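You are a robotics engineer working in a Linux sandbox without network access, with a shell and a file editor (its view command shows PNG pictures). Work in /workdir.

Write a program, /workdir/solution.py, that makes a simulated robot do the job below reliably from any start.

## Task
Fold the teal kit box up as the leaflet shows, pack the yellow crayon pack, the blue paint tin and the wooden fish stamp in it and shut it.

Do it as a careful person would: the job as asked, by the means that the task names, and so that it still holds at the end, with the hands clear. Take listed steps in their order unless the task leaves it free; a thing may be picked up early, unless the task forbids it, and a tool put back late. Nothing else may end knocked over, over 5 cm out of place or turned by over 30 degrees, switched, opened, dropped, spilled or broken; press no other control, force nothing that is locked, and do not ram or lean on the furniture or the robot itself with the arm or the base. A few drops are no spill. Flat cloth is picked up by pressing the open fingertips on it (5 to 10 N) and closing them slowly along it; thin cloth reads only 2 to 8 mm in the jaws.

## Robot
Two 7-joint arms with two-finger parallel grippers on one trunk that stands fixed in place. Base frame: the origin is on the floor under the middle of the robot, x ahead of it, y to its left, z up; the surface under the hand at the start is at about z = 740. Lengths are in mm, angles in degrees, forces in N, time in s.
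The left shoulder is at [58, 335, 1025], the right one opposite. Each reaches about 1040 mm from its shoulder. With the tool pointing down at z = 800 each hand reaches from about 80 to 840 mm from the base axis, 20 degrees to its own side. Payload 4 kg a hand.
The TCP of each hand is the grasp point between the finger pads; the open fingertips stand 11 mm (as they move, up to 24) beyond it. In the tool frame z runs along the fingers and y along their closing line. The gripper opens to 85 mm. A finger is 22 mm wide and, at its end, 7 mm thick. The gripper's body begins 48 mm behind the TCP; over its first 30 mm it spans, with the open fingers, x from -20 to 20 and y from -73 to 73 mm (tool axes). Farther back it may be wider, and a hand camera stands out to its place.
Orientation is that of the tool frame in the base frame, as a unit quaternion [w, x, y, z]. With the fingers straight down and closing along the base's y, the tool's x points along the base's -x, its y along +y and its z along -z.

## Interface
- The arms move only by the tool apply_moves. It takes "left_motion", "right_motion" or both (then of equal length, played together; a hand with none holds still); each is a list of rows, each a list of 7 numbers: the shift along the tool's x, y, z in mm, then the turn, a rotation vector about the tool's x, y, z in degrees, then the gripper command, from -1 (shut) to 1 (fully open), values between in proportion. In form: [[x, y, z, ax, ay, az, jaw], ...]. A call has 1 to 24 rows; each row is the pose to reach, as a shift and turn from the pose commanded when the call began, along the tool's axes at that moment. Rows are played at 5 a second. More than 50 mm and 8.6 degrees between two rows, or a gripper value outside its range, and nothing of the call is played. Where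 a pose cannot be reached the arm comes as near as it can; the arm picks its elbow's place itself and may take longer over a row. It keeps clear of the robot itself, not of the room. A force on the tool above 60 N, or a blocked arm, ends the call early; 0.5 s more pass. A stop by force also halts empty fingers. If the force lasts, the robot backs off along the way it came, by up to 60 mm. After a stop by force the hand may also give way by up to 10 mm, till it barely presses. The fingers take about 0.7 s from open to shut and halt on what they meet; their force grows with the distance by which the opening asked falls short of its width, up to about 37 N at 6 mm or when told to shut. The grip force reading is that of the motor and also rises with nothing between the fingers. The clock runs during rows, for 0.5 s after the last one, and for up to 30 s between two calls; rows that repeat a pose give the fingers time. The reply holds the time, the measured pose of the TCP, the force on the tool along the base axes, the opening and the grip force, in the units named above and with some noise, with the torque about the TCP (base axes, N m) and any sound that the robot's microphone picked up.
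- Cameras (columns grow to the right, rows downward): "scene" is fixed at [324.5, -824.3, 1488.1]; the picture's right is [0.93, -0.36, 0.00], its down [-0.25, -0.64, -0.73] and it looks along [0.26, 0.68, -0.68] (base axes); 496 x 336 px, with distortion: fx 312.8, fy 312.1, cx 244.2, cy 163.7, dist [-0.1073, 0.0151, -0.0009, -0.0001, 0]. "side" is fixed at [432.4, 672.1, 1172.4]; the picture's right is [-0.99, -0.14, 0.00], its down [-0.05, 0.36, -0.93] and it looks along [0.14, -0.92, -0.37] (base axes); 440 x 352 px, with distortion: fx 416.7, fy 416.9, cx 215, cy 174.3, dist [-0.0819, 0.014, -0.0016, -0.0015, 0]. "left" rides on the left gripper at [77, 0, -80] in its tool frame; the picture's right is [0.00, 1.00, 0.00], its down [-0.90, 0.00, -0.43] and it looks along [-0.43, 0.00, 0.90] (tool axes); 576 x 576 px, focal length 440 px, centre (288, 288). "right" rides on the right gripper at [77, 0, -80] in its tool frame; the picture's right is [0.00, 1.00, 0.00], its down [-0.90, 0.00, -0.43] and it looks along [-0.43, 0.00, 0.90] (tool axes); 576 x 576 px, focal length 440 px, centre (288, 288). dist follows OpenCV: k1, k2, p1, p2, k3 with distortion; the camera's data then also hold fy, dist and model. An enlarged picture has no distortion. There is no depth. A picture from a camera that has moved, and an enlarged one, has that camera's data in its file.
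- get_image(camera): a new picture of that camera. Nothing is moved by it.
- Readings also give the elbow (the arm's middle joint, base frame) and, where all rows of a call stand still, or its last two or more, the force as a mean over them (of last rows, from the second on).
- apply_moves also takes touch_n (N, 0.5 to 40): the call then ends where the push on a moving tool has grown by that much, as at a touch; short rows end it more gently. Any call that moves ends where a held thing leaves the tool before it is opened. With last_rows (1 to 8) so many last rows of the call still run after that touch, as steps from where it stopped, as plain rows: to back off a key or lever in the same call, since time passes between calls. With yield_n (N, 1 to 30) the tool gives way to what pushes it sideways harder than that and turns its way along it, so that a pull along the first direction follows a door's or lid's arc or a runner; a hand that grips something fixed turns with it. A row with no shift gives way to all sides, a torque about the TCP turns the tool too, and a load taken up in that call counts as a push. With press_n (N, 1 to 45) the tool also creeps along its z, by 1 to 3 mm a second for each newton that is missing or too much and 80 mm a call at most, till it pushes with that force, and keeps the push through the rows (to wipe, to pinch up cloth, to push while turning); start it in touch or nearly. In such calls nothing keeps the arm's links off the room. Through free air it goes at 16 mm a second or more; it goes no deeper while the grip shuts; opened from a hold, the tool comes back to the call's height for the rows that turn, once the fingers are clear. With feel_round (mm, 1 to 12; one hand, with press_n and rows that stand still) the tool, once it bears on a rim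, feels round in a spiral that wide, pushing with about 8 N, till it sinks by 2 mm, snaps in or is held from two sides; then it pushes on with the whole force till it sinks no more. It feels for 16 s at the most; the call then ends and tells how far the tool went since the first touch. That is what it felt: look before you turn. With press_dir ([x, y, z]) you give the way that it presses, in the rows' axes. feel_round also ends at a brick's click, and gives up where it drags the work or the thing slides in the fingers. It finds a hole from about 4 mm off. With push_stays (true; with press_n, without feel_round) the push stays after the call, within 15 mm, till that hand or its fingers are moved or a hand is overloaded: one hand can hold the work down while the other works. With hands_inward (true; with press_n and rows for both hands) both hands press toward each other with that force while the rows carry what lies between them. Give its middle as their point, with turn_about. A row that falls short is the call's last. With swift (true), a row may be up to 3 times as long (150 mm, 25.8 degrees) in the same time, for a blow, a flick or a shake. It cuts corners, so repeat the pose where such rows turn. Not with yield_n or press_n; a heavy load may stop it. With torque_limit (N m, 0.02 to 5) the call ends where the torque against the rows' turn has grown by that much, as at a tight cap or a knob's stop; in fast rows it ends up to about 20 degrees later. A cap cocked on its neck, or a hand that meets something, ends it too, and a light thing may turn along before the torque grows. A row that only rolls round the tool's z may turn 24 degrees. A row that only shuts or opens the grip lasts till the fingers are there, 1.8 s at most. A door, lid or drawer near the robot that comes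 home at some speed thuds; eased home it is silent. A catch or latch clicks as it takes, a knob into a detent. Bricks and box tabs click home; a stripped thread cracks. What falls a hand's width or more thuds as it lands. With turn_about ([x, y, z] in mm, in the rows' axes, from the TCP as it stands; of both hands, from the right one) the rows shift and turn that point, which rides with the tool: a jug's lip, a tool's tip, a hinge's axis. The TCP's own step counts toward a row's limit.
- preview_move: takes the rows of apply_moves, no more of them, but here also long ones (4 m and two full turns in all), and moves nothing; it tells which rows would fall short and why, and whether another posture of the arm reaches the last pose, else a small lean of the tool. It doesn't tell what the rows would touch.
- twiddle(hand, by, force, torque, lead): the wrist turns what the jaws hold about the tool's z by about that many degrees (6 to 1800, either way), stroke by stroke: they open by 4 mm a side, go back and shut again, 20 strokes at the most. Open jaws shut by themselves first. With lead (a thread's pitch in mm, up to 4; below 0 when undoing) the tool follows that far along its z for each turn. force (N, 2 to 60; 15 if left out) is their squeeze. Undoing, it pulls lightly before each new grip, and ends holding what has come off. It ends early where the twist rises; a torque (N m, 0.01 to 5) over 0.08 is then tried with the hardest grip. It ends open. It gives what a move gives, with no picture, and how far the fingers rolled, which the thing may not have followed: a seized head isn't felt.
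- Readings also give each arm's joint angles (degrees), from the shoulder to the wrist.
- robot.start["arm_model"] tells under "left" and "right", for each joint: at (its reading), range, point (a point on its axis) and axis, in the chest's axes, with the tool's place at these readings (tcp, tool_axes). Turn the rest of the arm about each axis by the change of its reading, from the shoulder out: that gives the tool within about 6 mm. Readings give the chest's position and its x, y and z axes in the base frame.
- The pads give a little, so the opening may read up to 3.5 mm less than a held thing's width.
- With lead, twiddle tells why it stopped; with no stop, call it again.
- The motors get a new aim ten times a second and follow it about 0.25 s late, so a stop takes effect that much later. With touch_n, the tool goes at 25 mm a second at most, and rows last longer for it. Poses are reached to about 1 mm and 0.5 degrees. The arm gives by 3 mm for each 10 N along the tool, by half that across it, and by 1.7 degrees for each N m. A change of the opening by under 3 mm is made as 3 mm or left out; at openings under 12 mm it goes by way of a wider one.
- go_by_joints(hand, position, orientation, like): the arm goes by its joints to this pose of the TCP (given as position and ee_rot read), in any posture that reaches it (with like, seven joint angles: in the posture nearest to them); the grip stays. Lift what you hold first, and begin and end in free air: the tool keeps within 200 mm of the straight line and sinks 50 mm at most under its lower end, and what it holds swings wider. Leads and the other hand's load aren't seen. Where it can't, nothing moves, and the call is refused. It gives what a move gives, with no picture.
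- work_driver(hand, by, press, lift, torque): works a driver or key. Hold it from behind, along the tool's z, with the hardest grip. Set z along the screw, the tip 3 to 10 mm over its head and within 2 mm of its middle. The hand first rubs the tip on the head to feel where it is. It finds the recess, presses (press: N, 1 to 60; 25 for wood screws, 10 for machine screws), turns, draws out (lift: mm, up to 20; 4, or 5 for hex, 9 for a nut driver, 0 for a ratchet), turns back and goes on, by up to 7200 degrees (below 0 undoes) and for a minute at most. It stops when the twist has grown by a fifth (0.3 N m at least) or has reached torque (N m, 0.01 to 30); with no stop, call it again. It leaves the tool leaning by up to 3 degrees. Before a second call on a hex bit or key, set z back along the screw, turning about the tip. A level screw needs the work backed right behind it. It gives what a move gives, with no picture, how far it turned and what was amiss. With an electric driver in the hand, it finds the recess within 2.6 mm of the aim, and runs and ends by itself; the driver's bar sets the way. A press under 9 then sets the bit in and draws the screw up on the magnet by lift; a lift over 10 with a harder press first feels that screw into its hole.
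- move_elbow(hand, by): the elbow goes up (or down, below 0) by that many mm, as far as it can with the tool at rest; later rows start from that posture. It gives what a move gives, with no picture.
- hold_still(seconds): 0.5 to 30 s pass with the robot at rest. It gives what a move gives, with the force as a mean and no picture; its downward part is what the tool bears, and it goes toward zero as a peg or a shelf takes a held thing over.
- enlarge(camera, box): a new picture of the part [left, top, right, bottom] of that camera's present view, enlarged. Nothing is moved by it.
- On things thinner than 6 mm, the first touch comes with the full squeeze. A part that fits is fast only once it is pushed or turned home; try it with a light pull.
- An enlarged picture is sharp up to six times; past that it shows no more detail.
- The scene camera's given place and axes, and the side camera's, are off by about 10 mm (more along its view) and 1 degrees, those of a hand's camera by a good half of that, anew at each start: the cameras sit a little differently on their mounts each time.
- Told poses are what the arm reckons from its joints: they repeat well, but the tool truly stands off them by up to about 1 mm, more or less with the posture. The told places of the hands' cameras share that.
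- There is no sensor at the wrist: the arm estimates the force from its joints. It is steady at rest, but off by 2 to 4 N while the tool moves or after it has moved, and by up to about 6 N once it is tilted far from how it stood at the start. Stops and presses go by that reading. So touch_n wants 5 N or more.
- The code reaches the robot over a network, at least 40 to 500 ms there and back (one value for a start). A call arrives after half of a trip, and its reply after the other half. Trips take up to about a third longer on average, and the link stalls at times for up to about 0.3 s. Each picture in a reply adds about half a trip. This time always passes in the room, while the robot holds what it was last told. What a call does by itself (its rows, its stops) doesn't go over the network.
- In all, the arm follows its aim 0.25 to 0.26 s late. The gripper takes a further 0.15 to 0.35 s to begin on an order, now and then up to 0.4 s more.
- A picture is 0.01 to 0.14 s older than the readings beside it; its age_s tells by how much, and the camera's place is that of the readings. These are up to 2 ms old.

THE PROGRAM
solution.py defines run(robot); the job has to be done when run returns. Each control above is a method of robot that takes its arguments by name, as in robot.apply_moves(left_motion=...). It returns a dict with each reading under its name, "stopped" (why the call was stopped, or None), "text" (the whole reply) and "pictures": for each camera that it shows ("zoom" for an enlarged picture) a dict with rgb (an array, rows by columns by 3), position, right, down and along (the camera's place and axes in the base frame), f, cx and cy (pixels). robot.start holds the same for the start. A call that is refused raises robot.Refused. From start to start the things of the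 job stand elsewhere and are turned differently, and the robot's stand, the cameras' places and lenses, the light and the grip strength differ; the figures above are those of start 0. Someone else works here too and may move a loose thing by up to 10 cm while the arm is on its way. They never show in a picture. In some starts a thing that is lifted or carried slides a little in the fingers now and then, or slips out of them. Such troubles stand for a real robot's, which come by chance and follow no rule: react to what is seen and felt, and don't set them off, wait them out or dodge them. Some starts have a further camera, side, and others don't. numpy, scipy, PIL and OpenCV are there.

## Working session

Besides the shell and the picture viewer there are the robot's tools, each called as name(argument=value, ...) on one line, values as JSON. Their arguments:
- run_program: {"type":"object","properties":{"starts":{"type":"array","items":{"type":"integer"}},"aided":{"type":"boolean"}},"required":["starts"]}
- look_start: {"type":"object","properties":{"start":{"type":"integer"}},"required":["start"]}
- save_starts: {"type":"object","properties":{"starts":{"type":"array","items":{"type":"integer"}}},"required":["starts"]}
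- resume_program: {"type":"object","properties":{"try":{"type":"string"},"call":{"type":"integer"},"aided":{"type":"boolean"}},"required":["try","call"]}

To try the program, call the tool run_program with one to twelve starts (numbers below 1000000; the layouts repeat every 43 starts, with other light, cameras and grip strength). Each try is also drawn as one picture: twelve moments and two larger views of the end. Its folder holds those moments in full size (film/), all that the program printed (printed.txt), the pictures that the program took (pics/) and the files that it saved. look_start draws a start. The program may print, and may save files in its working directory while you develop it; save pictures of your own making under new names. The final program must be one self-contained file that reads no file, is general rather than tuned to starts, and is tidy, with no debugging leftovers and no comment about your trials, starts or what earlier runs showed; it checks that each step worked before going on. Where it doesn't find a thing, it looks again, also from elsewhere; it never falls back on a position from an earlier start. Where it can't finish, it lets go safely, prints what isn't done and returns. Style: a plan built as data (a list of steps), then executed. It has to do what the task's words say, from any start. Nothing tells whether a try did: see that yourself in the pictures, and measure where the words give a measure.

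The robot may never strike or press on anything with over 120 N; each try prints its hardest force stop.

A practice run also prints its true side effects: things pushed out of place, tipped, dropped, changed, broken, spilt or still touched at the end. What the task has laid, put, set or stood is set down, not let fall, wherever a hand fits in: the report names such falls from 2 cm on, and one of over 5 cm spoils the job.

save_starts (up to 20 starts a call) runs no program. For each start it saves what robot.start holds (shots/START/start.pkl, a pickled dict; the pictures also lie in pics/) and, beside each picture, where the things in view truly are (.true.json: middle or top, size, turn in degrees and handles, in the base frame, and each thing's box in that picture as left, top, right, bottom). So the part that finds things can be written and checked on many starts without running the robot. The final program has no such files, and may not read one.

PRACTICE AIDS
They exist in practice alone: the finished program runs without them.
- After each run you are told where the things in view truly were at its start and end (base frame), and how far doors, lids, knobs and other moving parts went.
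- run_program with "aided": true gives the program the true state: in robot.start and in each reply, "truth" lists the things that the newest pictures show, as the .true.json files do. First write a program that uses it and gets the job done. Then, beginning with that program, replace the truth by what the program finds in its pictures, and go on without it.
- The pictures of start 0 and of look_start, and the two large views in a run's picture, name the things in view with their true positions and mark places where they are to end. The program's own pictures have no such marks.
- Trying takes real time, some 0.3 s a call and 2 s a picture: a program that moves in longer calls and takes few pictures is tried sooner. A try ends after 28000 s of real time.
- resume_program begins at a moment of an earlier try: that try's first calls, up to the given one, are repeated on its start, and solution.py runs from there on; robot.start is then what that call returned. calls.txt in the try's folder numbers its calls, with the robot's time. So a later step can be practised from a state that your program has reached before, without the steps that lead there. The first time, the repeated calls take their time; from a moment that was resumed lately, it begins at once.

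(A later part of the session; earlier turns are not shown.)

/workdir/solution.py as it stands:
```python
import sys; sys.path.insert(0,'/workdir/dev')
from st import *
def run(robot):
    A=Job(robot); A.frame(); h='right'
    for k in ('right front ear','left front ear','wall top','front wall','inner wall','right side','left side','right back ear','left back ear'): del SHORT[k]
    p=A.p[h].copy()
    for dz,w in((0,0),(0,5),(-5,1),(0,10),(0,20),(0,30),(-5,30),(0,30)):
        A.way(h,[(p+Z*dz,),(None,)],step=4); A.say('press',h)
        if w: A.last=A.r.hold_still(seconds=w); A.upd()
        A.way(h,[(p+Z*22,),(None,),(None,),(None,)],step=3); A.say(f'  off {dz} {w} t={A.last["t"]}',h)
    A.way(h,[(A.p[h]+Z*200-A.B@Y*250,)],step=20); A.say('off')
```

```bash
cd /workdir; for r in 028 029 030 031; do echo "== $r"; tail -n +4 runs/${r}_start11/solution.py | cut -c1-260; done; cut -c1-200 runs/031_start11/printed.txt; grep -h "stopped\|TEXT" runs/0[23]*/printed.txt | cut -c1-220 | sort | uniq -c | sort -rn | head
```

```text
== 028
    A=Job(robot); A.frame()
    front_lift(A); print('N',A.n)
    square(A); print('N',A.n)
    front_roll(A)
== 029
    A=Job(robot); A.frame(); h='left'
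    for k in range(4):
        A.way(h,[(A.p[h]+Z*3,),(None,),(None,),(None,)]); A.say(f'up {A.last["left_finger_gap"]}',h,'right')
    for k in range(4):
        A.way(h,[(A.p[h]-Z*4,),(None,),(None,),(None,)]); A.say(f'dn {A.last["left_finger_gap"]}',h,'right')
    A.way(h,[(None,None,jaw(30)),(None,),(None,)]); A.say('open')
    A.go(h,A.p[h]+Z*90); A.say('away')
== 030
    A=Job(robot); A.frame(); h='left'; g=42;  inn=(0,-g/2,tip_len(g))
    for y,z in((66,16),(76,12),(82,14),(86,17),(90,20),(94,23),(98,24),(98,16),(96,10)):
        A.way(h,[A.T((0,y,z),lean(0),inn),(None,),(None,)],step=3); A.say(f'{y} {z}',h,'right',loc=inn)
    A.way(h,[A.T((0,72,12),lean(0),inn),(None,),(None,)],step=3); A.say('back')
    A.go(h,A.p[h]+Z*90); A.say('away')
== 031
    A=Job(robot); A.frame(); h='left'; g=42;  inn=(0,-g/2,tip_len(g))
    A.way(h,[A.T((0,66,16),lean(0),inn),A.T((0,76,11),lean(0),inn),(None,),(None,)],step=3); A.say('in',h,'right',loc=inn)
    def at(l,gap): return A.T((0,98-gap/2,28),lean(l),(0,0,6))
    A.way(h,[(*at(0,26),-1)],step=50); A.way(h,[(None,),(None,),(None,)]); A.say(f'shut {A.last["left_finger_gap"]}',h,'right')
    for l in(-9,9,-9,9,-9,9,-9,0):
        A.way(h,[at(l,A.last["left_finger_gap"]),(None,),(None,),(None,)]); A.say(f'rock {l} {A.last["left_finger_gap"]}',h,'right')
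    A.way(h,[(None,None,jaw(30)),(None,),(None,)]); A.say('open')
    A.go(h,A.p[h]+Z*90); A.say('away')
restored /workdir/runs/028_start11/state.pkl
[1] in nS=90 nBE=70 nFE=90 h2=60 h1=98 h0=90 fS=90 fFE=90 fBE=71 box[0. 0. 1.] 0 t0 l:[ 0.5 71.7 13.4] F[ 1.  -5.7  3.9] r:[  1.1 -65.2  -5. ] F[ 1.4 -0.2 28.2]
[3] shut 24.0 nS=90 nBE=70 nFE=90 h2=67 h1=94 h0=89 fS=90 fFE=90 fBE=71 box[0. 0. 1.] 0 t0 l:[ 0.5 85.4 11.8] F[0.4 2.8 3.7] r:[  0.9 -45.8   3.4] F[ 1.6 -0.1 27.9]
[4] rock -9 26.8 nS=90 nBE=70 nFE=90 h2=75 h1=87 h0=90 fS=90 fFE=90 fBE=71 box[0. 0. 1.] 0 t0 l:[ 1.  87.1 13.2] F[-2.4  2.5  3.6] r:[  0.9 -45.8   3.4] F[ 1.6 -0.1 28. ]
[5] rock 9 13.9 nS=90 nBE=70 nFE=90 h2=104 h1=71 h0=89 fS=90 fFE=90 fBE=71 box[0. 0. 1.] 0 t0 l:[ 1.2 90.3 14.1] F[-1.7 10.1 11.4] r:[  0.9 -46.    3.4] F[ 1.6 -0.5 28.1]
[6] rock -9 14.4 nS=90 nBE=70 nFE=90 h2=102 h1=78 h0=90 fS=90 fFE=90 fBE=71 box[0. 0. 1.] 0 t0 l:[ 1.4 94.3 11.9] F[-0.7  2.   3.9] r:[  0.9 -46.    3.4] F[ 1.6 -0.3 27.9]
[7] rock 9 13.9 nS=90 nBE=70 nFE=90 h2=101 h1=78 h0=90 fS=90 fFE=90 fBE=71 box[0. 0. 1.] 0 t0 l:[ 1.3 90.4 10.9] F[1.1 2.2 3.9] r:[  0.9 -46.1   3.4] F[ 1.3 -0.6 28.3]
  TEXT ['heard: click, click']
[8] rock -9 13.9 nS=90 nBE=70 nFE=90 h2=99 h1=82 h0=90 fS=90 fFE=90 fBE=71 box[0. 0. 1.] 0 t0 l:[ 1.  94.4  9.5] F[0.5 2.7 0.9] r:[  0.9 -46.1   3.4] F[ 1.5 -0.3 28. ]
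[9] rock 9 13.9 nS=90 nBE=70 nFE=90 h2=99 h1=81 h0=90 fS=90 fFE=90 fBE=71 box[0. 0. 1.] 0 t0 l:[ 0.9 90.2  8.7] F[ 0.9  4.2 -0.4] r:[  0.9 -46.1   3.4] F[ 1.2 -0.9 28.4]
[10] rock -9 13.7 nS=90 nBE=70 nFE=90 h2=99 h1=82 h0=90 fS=90 fFE=90 fBE=71 box[0. 0. 1.] 0 t0 l:[ 0.7 94.3  8.5] F[1.2 5.4 0. ] r:[  0.8 -46.2   3.4] F[ 1.2 -0.7 28.3]
[11] rock 0 9.6 nS=90 nBE=70 nFE=90 h2=99 h1=82 h0=90 fS=90 fFE=90 fBE=71 box[0. 0. 1.] 0 t0 l:[ 0.8 92.1  9.4] F[ 1.   4.6 -0.3] r:[  0.8 -46.2   3.4] F[ 1.  -1.1 28.6]
[12] open nS=90 nBE=70 nFE=90 h2=98 h1=82 h0=90 fS=90 fFE=90 fBE=71 box[0. 0. 1.] 0 t0
[13] away nS=90 nBE=70 nFE=90 h2=98 h1=82 h0=90 fS=90 fFE=90 fBE=71 box[0. 0. 1.] 0 t0
     20   TEXT ['stops so far: 1']
      5   TEXT ['stops so far: 2']
      1   TEXT ['stops so far: 2', 'stopped in row 17 (left hand): the arm was blocked; the commanded pose is now the measured one']
      1   TEXT ['stops so far: 1', 'stopped in row 3 (left hand): the arm was blocked (hand on something outside); the commanded pose is now the measured one']
      1   TEXT ['stopped in row 6 (left hand): the held thing left the tool; the commanded pose is now the measured one']
      1   TEXT ['stopped in row 5 (left hand): the held thing left the tool; the commanded pose is now the measured one']
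      1   TEXT ['right hand out of reach, approached as far as the arm can: row 19 (row 19: joint 6, 7 at its end (1 is at the shoulder); short by 24.0 mm and 5.0 degrees)']
      1   TEXT ['heard: click, click']
```

```bash
cd /workdir; ls; ls dev dev/src; wc -l dev/src/*.py dev/*.py; cat dev/src/a_model.py
```

```text
dev
pics
runs
shots
solution.py
start0
dev:
__pycache__
e1.py
e2.py
geo.py
k1.py
kin.py
last.sh
lib.py
m.png
m2.png
mont.py
r002.png
r007.png
rect.py
src
st.py
summ.py
t1.py
t2.py
t3.py
top.py
vis.py

dev/src:
a_model.py
b_vision.py
c_goods.py
  129 dev/src/a_model.py
  169 dev/src/b_vision.py
   81 dev/src/c_goods.py
   18 dev/e1.py
    7 dev/e2.py
   14 dev/geo.py
   14 dev/k1.py
   38 dev/kin.py
   88 dev/lib.py
   15 dev/mont.py
   17 dev/rect.py
  229 dev/st.py
   15 dev/summ.py
   12 dev/t1.py
   14 dev/t2.py
   17 dev/t3.py
   20 dev/top.py
   11 dev/vis.py
  908 total
"""Fold the teal kit box, pack the crayons, the paint tin and the fish stamp in it, and shut it.

Lengths are in mm, angles in degrees, forces in N. The box frame has its origin on the table under the
middle of the base panel; Y points to the front wall and X across the box, away from the robot.
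The job is the list PLAN at the end: each step has an action and a check, and is tried again if it fails.
"""
import math
from collections import namedtuple

import cv2
import numpy as np
from scipy.ndimage import map_coordinates
from scipy.optimize import least_squares, minimize
from scipy.spatial.transform import Rotation

X, Y, Z = np.eye(3)
LEFT, RIGHT = "left", "right"
TABLE = 740.0


class Trouble(Exception):
    """Something did not go as the step expects."""


# ---------------------------------------------------------------- geometry

def vec(x, y, z=0.0):
    return np.array([x, y, z], float)


def sin(angle):
    return math.sin(math.radians(angle))


def cos(angle):
    return math.cos(math.radians(angle))


def turn(axis, angle):
    return Rotation.from_rotvec(np.asarray(axis, float) * angle, degrees=True).as_matrix()


def wrap(angle, low, period):
    return (angle - low) % period + low


class Frame(namedtuple("Frame", "x y yaw")):
    """Where a thing lies on the table."""

    @property
    def axes(self):
        return turn(Z, self.yaw)

    def to_base(self, points):
        return np.asarray(points, float) @ self.axes.T + (self.x, self.y, TABLE)

    def from_base(self, points):
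        return (np.asarray(points, float) - (self.x, self.y, TABLE)) @ self.axes


# ---------------------------------------------------------------- the card blank

CARD = 3.0
WALL = 53.0
LID = 183.0
Panel = namedtuple("Panel", "parent hinge out outline")


def panel(parent, hinge, out, outline):
    """A panel of the flat blank: a point of its crease, the way it reaches from there, its corners."""
    return Panel(parent, vec(*hinge, CARD / 2), out, np.array([vec(x, y, CARD / 2) for x, y in outline]))


def mirrored(half):
    return half + [(-x, y) for x, y in reversed(half)]


def blank():
    panels = {
        "base": panel(None, (0, 0), X, mirrored([(91.5, -96.5), (91.5, 96.5)])),
        "front wall": panel("base", (0, 96.5), Y, mirrored([(93.5, 96.5), (93.5, 149.5)])),
        "wall top": panel("front wall", (0, 149.5), Y, mirrored([(89, 149.5), (89, 156.5)])),
        "inner wall": panel("wall top", (0, 156.5), Y, mirrored(
            [(89, 156.5), (86.5, 208.3), (68, 208.3), (66, 211), (36, 211), (34, 208.3)])),
        "back wall": panel("base", (0, -96.5), -Y, mirrored([(93.5, -96.5), (93.5, -149.5)])),
        "lid": panel("back wall", (0, -149.5), -Y, mirrored([(87, -149.5), (87, -332.5)])),
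        "flap": panel("lid", (0, -332.5), -Y, mirrored([(82, -332.5), (70.5, -377.5)])),
    }
    side = [(91.5, -93.2), (145, -93.2), (145, 93.2), (91.5, 93.2)]
    ear = [(94, 93.2), (143.2, 93.2), (143.2, 134), (133, 152.5), (94, 152.5)]
    wing = [(87, -156), (98, -158), (110, -166), (120, -177), (128, -191), (132.5, -205), (132.5, -308), (87, -325)]
    for where, sx in (("far", 1), ("near", -1)):
        panels[f"{where} side"] = panel("base", (91.5 * sx, 0), X * sx, [(x * sx, y) for x, y in side])
        panels[f"{where} wing"] = panel("lid", (87 * sx, -245), X * sx, [(x * sx, y) for x, y in wing])
        for end, sy in (("front", 1), ("back", -1)):
            panels[f"{where} {end} ear"] = panel(
                f"{where} side", (118 * sx, 93.2 * sy), Y * sy, [(x * sx, y * sy) for x, y in ear])
    return panels


PANELS = blank()


def folded(angles):
    """The turn and shift that take each flat panel to its place when the creases stand at these angles."""
    places = {"base": (np.eye(3), np.zeros(3))}
    for name, p in PANELS.items():
        if p.parent:
            axes, shift = places[p.parent]
            bend = turn(np.cross(p.out, Z), angles.get(name, 0.0))
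            places[name] = axes @ bend, axes @ (p.hinge - bend @ p.hinge) + shift
    return places


def border(outline, spacing=7.0):
    """Points along an outline, each with a neighbour 1 mm further along it."""
    points, ahead = [], []
    for a, b in zip(outline, np.roll(outline, -1, axis=0)):
        length = np.linalg.norm(b - a)
        count = int(length / spacing)
        for k in range(count):
            points.append(a + (b - a) * (k + 0.5) / count)
            ahead.append(points[-1] + (b - a) / length)
    return np.array(points), np.array(ahead)


BORDERS = {name: border(p.outline) for name, p in PANELS.items()}
```

```bash
cd /workdir; cat dev/src/b_vision.py dev/src/c_goods.py
```

```text
# ---------------------------------------------------------------- pictures

MOUNT_DOUBT = np.array([5.0, 5.0, 5.0, 0.6, 0.6, 0.6])


def white_balanced(rgb):
    rgb = cv2.GaussianBlur(np.asarray(rgb, np.float32), (0, 0), 0.7)
    level = rgb.mean(axis=2)
    grey = (np.ptp(rgb, axis=2) < 0.25 * level) & (level > 50) & (level < 215)
    if grey.sum() < 500:
        return rgb
    return rgb / np.median(rgb[grey] / level[grey, None], axis=0).astype(np.float32)


class View:
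    """A picture with its camera. The mount is the camera's shift and turn from where it is told to be."""

    def __init__(self, picture, camera, mount=np.zeros(6)):
        self.picture, self.camera, self.mount = picture, camera, mount
        self.rgb = white_balanced(picture["rgb"])
        red, green, blue = np.moveaxis(self.rgb, 2, 0)
        self.tealness = green - red
        self.teal = (self.tealness > 0.2 * (green + red + 20)) & (green > 0.75 * blue)
        self.dark = (self.rgb.max(axis=2) < 45) & ~self.teal
        self.vote = np.where(self.teal, 1.0, np.where(self.dark, 0.0, -1.0))

    def pose(self):
        axes = np.column_stack([self.picture[k] for k in ("right", "down", "along")])
        return self.picture["position"] + axes @ self.mount[:3], axes @ turn(self.mount[3:], 1.0)

    def project(self, points):
        lens = self.picture
        place, axes = self.pose()
        local = (points - place) @ axes
        x, y = np.moveaxis(local[..., :2] / np.maximum(local[..., 2:], 1.0), -1, 0)
        if lens.get("dist") is not None:
            k1, k2, p1, p2, k3 = lens["dist"]
            r = np.minimum(x * x + y * y, 2.0)
            gain = 1 + k1 * r + k2 * r ** 2 + k3 * r ** 3
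            x, y = (x * gain + 2 * p1 * x * y + p2 * (r + 2 * x * x),
                    y * gain + 2 * p2 * x * y + p1 * (r + 2 * y * y))
        return np.stack([lens["cx"] + lens["f"] * x, lens["cy"] + (lens.get("fy") or lens["f"]) * y], axis=-1)

    @staticmethod
    def read(image, pixels, outside=0.0):
        where = [pixels[..., 1], pixels[..., 0]]
        if image.ndim == 3:
            return np.stack([map_coordinates(c, where, order=1, cval=outside) for c in np.moveaxis(image, 2, 0)], -1)
        return map_coordinates(image.astype(np.float32), where, order=1, cval=outside)

    def from_above(self, image, xs, ys, height):
        """The image as it falls on a level plane; rows follow xs and columns ys."""
        grid = np.stack(np.broadcast_arrays(xs[:, None], ys[None, :], TABLE + height), axis=-1)
        return self.read(image, self.project(grid))

    def onto_card(self, frame, places, name, points):
        """Points of a flat panel, taken to that face of the folded panel which the camera sees."""
        axes, shift = places[name]
        middle = axes @ PANELS[name].hinge + shift
        face = np.sign((frame.from_base(self.pose()[0]) - middle) @ axes[:, 2]) * CARD / 2
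        return frame.to_base((points + Z * face) @ axes.T + shift)

    def silhouette(self, frame, angles):
        places = folded(angles)
        mask = np.zeros(self.teal.shape, np.uint8)
        for name, p in PANELS.items():
            corners = self.project(self.onto_card(frame, places, name, p.outline))
            cv2.fillPoly(mask, [np.clip(corners * 8, -4e4, 4e4).astype(np.int32)], 1, shift=3)
        return cv2.morphologyEx(mask, cv2.MORPH_CLOSE, np.ones((5, 5), np.uint8))

    def agreement(self, frame, angles):
        return float((self.vote * self.silhouette(frame, angles)).sum())

    def edges(self, frame, angles, reach):
        """Where the card's rim shows within reach pixels of where it is expected.

        Returns (panel, flat points, normals, pixels found) for each panel, and how many points were sought.
        """
        places, mask = folded(angles), self.silhouette(frame, angles)
        steps = np.arange(-reach - 1.5, reach + 1.6, 0.5)
        found, sought = [], 0
        for name, (points, ahead) in BORDERS.items():
            at = self.project(self.onto_card(frame, places, name, points))
            along = self.project(self.onto_card(frame, places, name, ahead)) - at
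            normal = along[:, ::-1] * (1, -1) / (np.linalg.norm(along, axis=1, keepdims=True) + 1e-9)
            side = self.read(mask, at - 4 * normal, np.nan) - self.read(mask, at + 4 * normal, np.nan)
            rim = np.abs(np.nan_to_num(side)) > 0.9
            points, at, normal = points[rim], at[rim], normal[rim] * np.sign(side[rim, None])
            profile = self.read(self.tealness, at[:, None] + steps[:, None] * normal[:, None], np.nan)
            fall = np.nan_to_num(profile[:, :-6] - profile[:, 6:])
            weight = np.maximum(fall - 0.6 * fall.max(axis=1, keepdims=True, initial=0), 0)
            weight *= np.abs(np.arange(fall.shape[1]) - fall.argmax(axis=1)[:, None]) <= 5
            at = at + normal * (weight @ steps[3:-3] / (weight.sum(axis=1) + 1e-9))[:, None]
            inside, beyond = self.read(self.vote, at - 3.5 * normal), self.read(self.vote, at + 4.5 * normal)
            good = (inside > 0.5) & (beyond < -0.5) & (weight.sum(axis=1) > 0)
            sought += int((inside != 0).sum())
            if good.any():
                found.append((name, points[good], normal[good], at[good]))
        return found, sought


# ---------------------------------------------------------------- finding the box

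def search_box(views, angles, guess, shift, yaw_range):
    """The place within shift of the guess where the card's silhouette best covers the teal in the views."""
    cell = 5.0
    span = np.arange(-450, 451, cell)
    wide = np.arange(-450 - shift, 451 + shift, cell)
    seen = [v.from_above(v.vote, guess.x + wide, guess.y + wide, CARD) for v in views]
    best = (-np.inf, guess)
    for yaw in guess.yaw + np.arange(-yaw_range, yaw_range + 1, 3.0):
        frame, places, score = guess._replace(yaw=yaw), folded(angles), 0.0
        for view, votes in zip(views, seen):
            eye = view.pose()[0]
            shape = np.zeros((len(span),) * 2, np.uint8)
            for name, p in PANELS.items():
                corners = view.onto_card(frame, places, name, p.outline)
                drop = (eye[2] - TABLE - CARD) / np.maximum(eye[2] - corners[:, 2:], 30.0)
                cells = ((eye + (corners - eye) * drop)[:, :2] - (guess.x, guess.y) - span[0]) / cell
                cv2.fillPoly(shape, [np.round(cells[:, ::-1]).astype(np.int32)], 1)
            pattern = 2.0 * shape - cv2.dilate(shape, np.ones((9, 9), np.uint8))
            pattern = pattern.astype(np.float32)
            evidence = np.where(votes > 0, votes, 0.3 * votes).astype(np.float32)
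            score = score + cv2.matchTemplate(evidence, pattern, cv2.TM_CCORR)
        i, j = np.unravel_index(score.argmax(), score.shape)
        if score[i, j] > best[0]:
            best = score[i, j], Frame(guess.x - shift + i * cell, guess.y - shift + j * cell, yaw)
    return best[1]


def fit_box(views, frame, angles, creases=(), calibrate=False, reaches=(14, 8, 4, 3)):
    """Fit the box's place, the given creases and, if asked, the cameras' mounts to the rim of the card.

    Returns the place, the angles and the share of the expected rim that the views confirm.
    """
    cameras = sorted({v.camera for v in views}) if calibrate else []
    mounts = {v.camera: v.mount for v in views}
    start = np.concatenate([frame, [angles.get(c, 0.0) for c in creases], *[mounts[c] for c in cameras]])
    prior = np.concatenate([start[:3 + len(creases)], np.zeros(6 * len(cameras))])
    doubt = np.concatenate([[30, 30, 10], np.full(len(creases), 10.0), np.tile(MOUNT_DOUBT, len(cameras))])

    def unpack(values):
        for view in views:
            if view.camera in cameras:
                view.mount = values[3 + len(creases):].reshape(-1, 6)[cameras.index(view.camera)]
        return Frame(*values[:3]), {**angles, **dict(zip(creases, values[3:]))}

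    def misses(values, matches):
        place, bends = unpack(values)
        places = folded(bends)
        return np.concatenate([np.zeros(0)] + [
            ((view.project(view.onto_card(place, places, name, points)) - pixels) * normals).sum(axis=1)
            for view, (found, _) in zip(views, matches) for name, points, normals, pixels in found])

    values = start
    for reach in reaches:
        matches = [v.edges(*unpack(values), reach) for v in views]
        values = least_squares(lambda q: np.concatenate([misses(q, matches), (q - prior) / doubt]), values,
                               loss="cauchy", f_scale=reach / 4, max_nfev=8).x
    confirmed = (np.abs(misses(values, matches)) < 2).sum()
    return (*unpack(values), confirmed / max(60, sum(sought for _, sought in matches)))


def likeliest(view, frame, angles, choices):
    """Of several states of some creases, the one whose silhouette fits best; the earlier wins a near tie."""
    scores = np.array([view.agreement(frame, {**angles, **choice}) for choice in choices])
    return choices[int(np.argmax(scores > scores.max() - 40))]


# ---------------------------------------------------------------- finding the goods

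def is_yellow(red, green, blue):
    return (green > 2.1 * blue + 10) & (red < 1.4 * green) & (red > 0.9 * green)


def is_blue(red, green, blue):
    return (blue > 1.5 * red + 10) & (blue > 1.35 * green)


def is_fish(red, green, blue):
    """The red of the fish's stripes and fins, but not the dots on the paint tin."""
    on_tin = cv2.blur(is_blue(red, green, blue).astype(np.float32), (13, 13)) > 0.15
    return (red > 1.65 * green) & (red > 1.9 * blue) & (red > 90) & ~on_tin


def is_foreign(red, green, blue):
    """Neither the grey table nor the teal card."""
    return (red > 1.3 * blue + 8) | is_blue(red, green, blue)


# size; its colour, with the window in which that is sought and the share that it must fill there;
# the side that is gripped across (0: its length, 1: its width); its place in the box
Good = namedtuple("Good", "size colour window share across slot")
GOODS = {
    "crayon pack": Good((95, 48, 18), is_yellow, 56, 0.35, 1, Frame(-29, 25, 0)),
    "paint tin": Good((100, 52, 19), is_blue, 60, 0.35, 1, Frame(0, -50, 0)),
    "fish stamp": Good((60, 44, 20), is_fish, 30, 0.1, 0, Frame(52, 24, 90)),
}


def outline_score(view, size, top, poses):
    """How well a block's top shows at this height for each (x, y, yaw, % of its size): clear rim, even margin."""
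    c, s = np.cos(np.radians(poses[:, 2]))[:, None, None], np.sin(np.radians(poses[:, 2]))[:, None, None]
    out = np.array([(1, 0), (0, 1), (-1, 0), (0, -1)])[:, None, :]
    half = np.array(size[:2]) / 2
    rim = (out + np.linspace(-0.75, 0.75, 7)[None, :, None] * out[..., ::-1]) * half

    def colours(offset):
        u, v = np.moveaxis(rim * poses[:, 3, None, None, None] / 100 + offset * out, -1, 0)
        x, y = poses[:, 0, None, None] + c * u - s * v, poses[:, 1, None, None] + s * u + c * v
        return view.read(view.rgb, view.project(np.stack([x, y, np.full_like(x, TABLE + top)], axis=-1)))

    inner, outer = colours(-1.6), colours(1.6)
    contrast = np.log(4 + np.linalg.norm(inner - outer, axis=-1)).mean(axis=(1, 2))
    margin = inner.reshape(len(poses), -1, 3)
    uneven = np.linalg.norm(margin - np.median(margin, axis=1, keepdims=True), axis=-1)
    return contrast - np.log(6 + uneven).mean(axis=1)


def spot_good(view, good, top, near, radius):
    """The place within radius of near (x, y) where the thing's colour is densest, or None."""
    cell = 2.0
    span = np.arange(-radius - 40, radius + 41, cell)
    rgb = np.moveaxis(view.from_above(view.rgb, near[0] + span, near[1] + span, top), 2, 0)
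    mask = good.colour(*rgb).astype(np.float32)
    density = cv2.blur(mask, (round(good.window / cell),) * 2) * (np.hypot(span[:, None], span) <= radius)
    if density.max() < good.share:
        return None
    i, j = np.unravel_index(density.argmax(), density.shape)
    mask *= np.hypot(span[:, None] - span[i], span - span[j]) < 1.2 * good.window
    return np.array(near[:2]) + (mask.sum(axis=1) @ span, mask.sum(axis=0) @ span) / mask.sum()


def find_good(view, good, top, near, radius):
    """Where the thing lies, with the yaw of its long side, or None."""
    spot = spot_good(view, good, top, near, radius)
    if spot is None:
        return None
    shifts = np.arange(-12, 12.1, 2.0)
    grid = np.meshgrid(spot[0] + shifts, spot[1] + shifts, np.arange(0, 180, 4.0), (95.0, 100.0, 105.0))
    grid = np.stack(grid, axis=-1).reshape(-1, 4)
    fits = [minimize(lambda q: -outline_score(view, good.size, top, q[None])[0], start, method="Nelder-Mead",
                     options={"initial_simplex": start + np.vstack([np.zeros(4), 1.5 * np.eye(4)]),
                              "xatol": 0.2, "fatol": 0.01})
            for start in grid[np.argsort(-outline_score(view, good.size, top, grid))[:4]]]
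    best = min(fits, key=lambda fit: fit.fun)
    find_good.score = -best.fun
    return Frame(*best.x[:3]) if -best.fun > 0.9 and abs(best.x[3] - 100) < 10 else None
```

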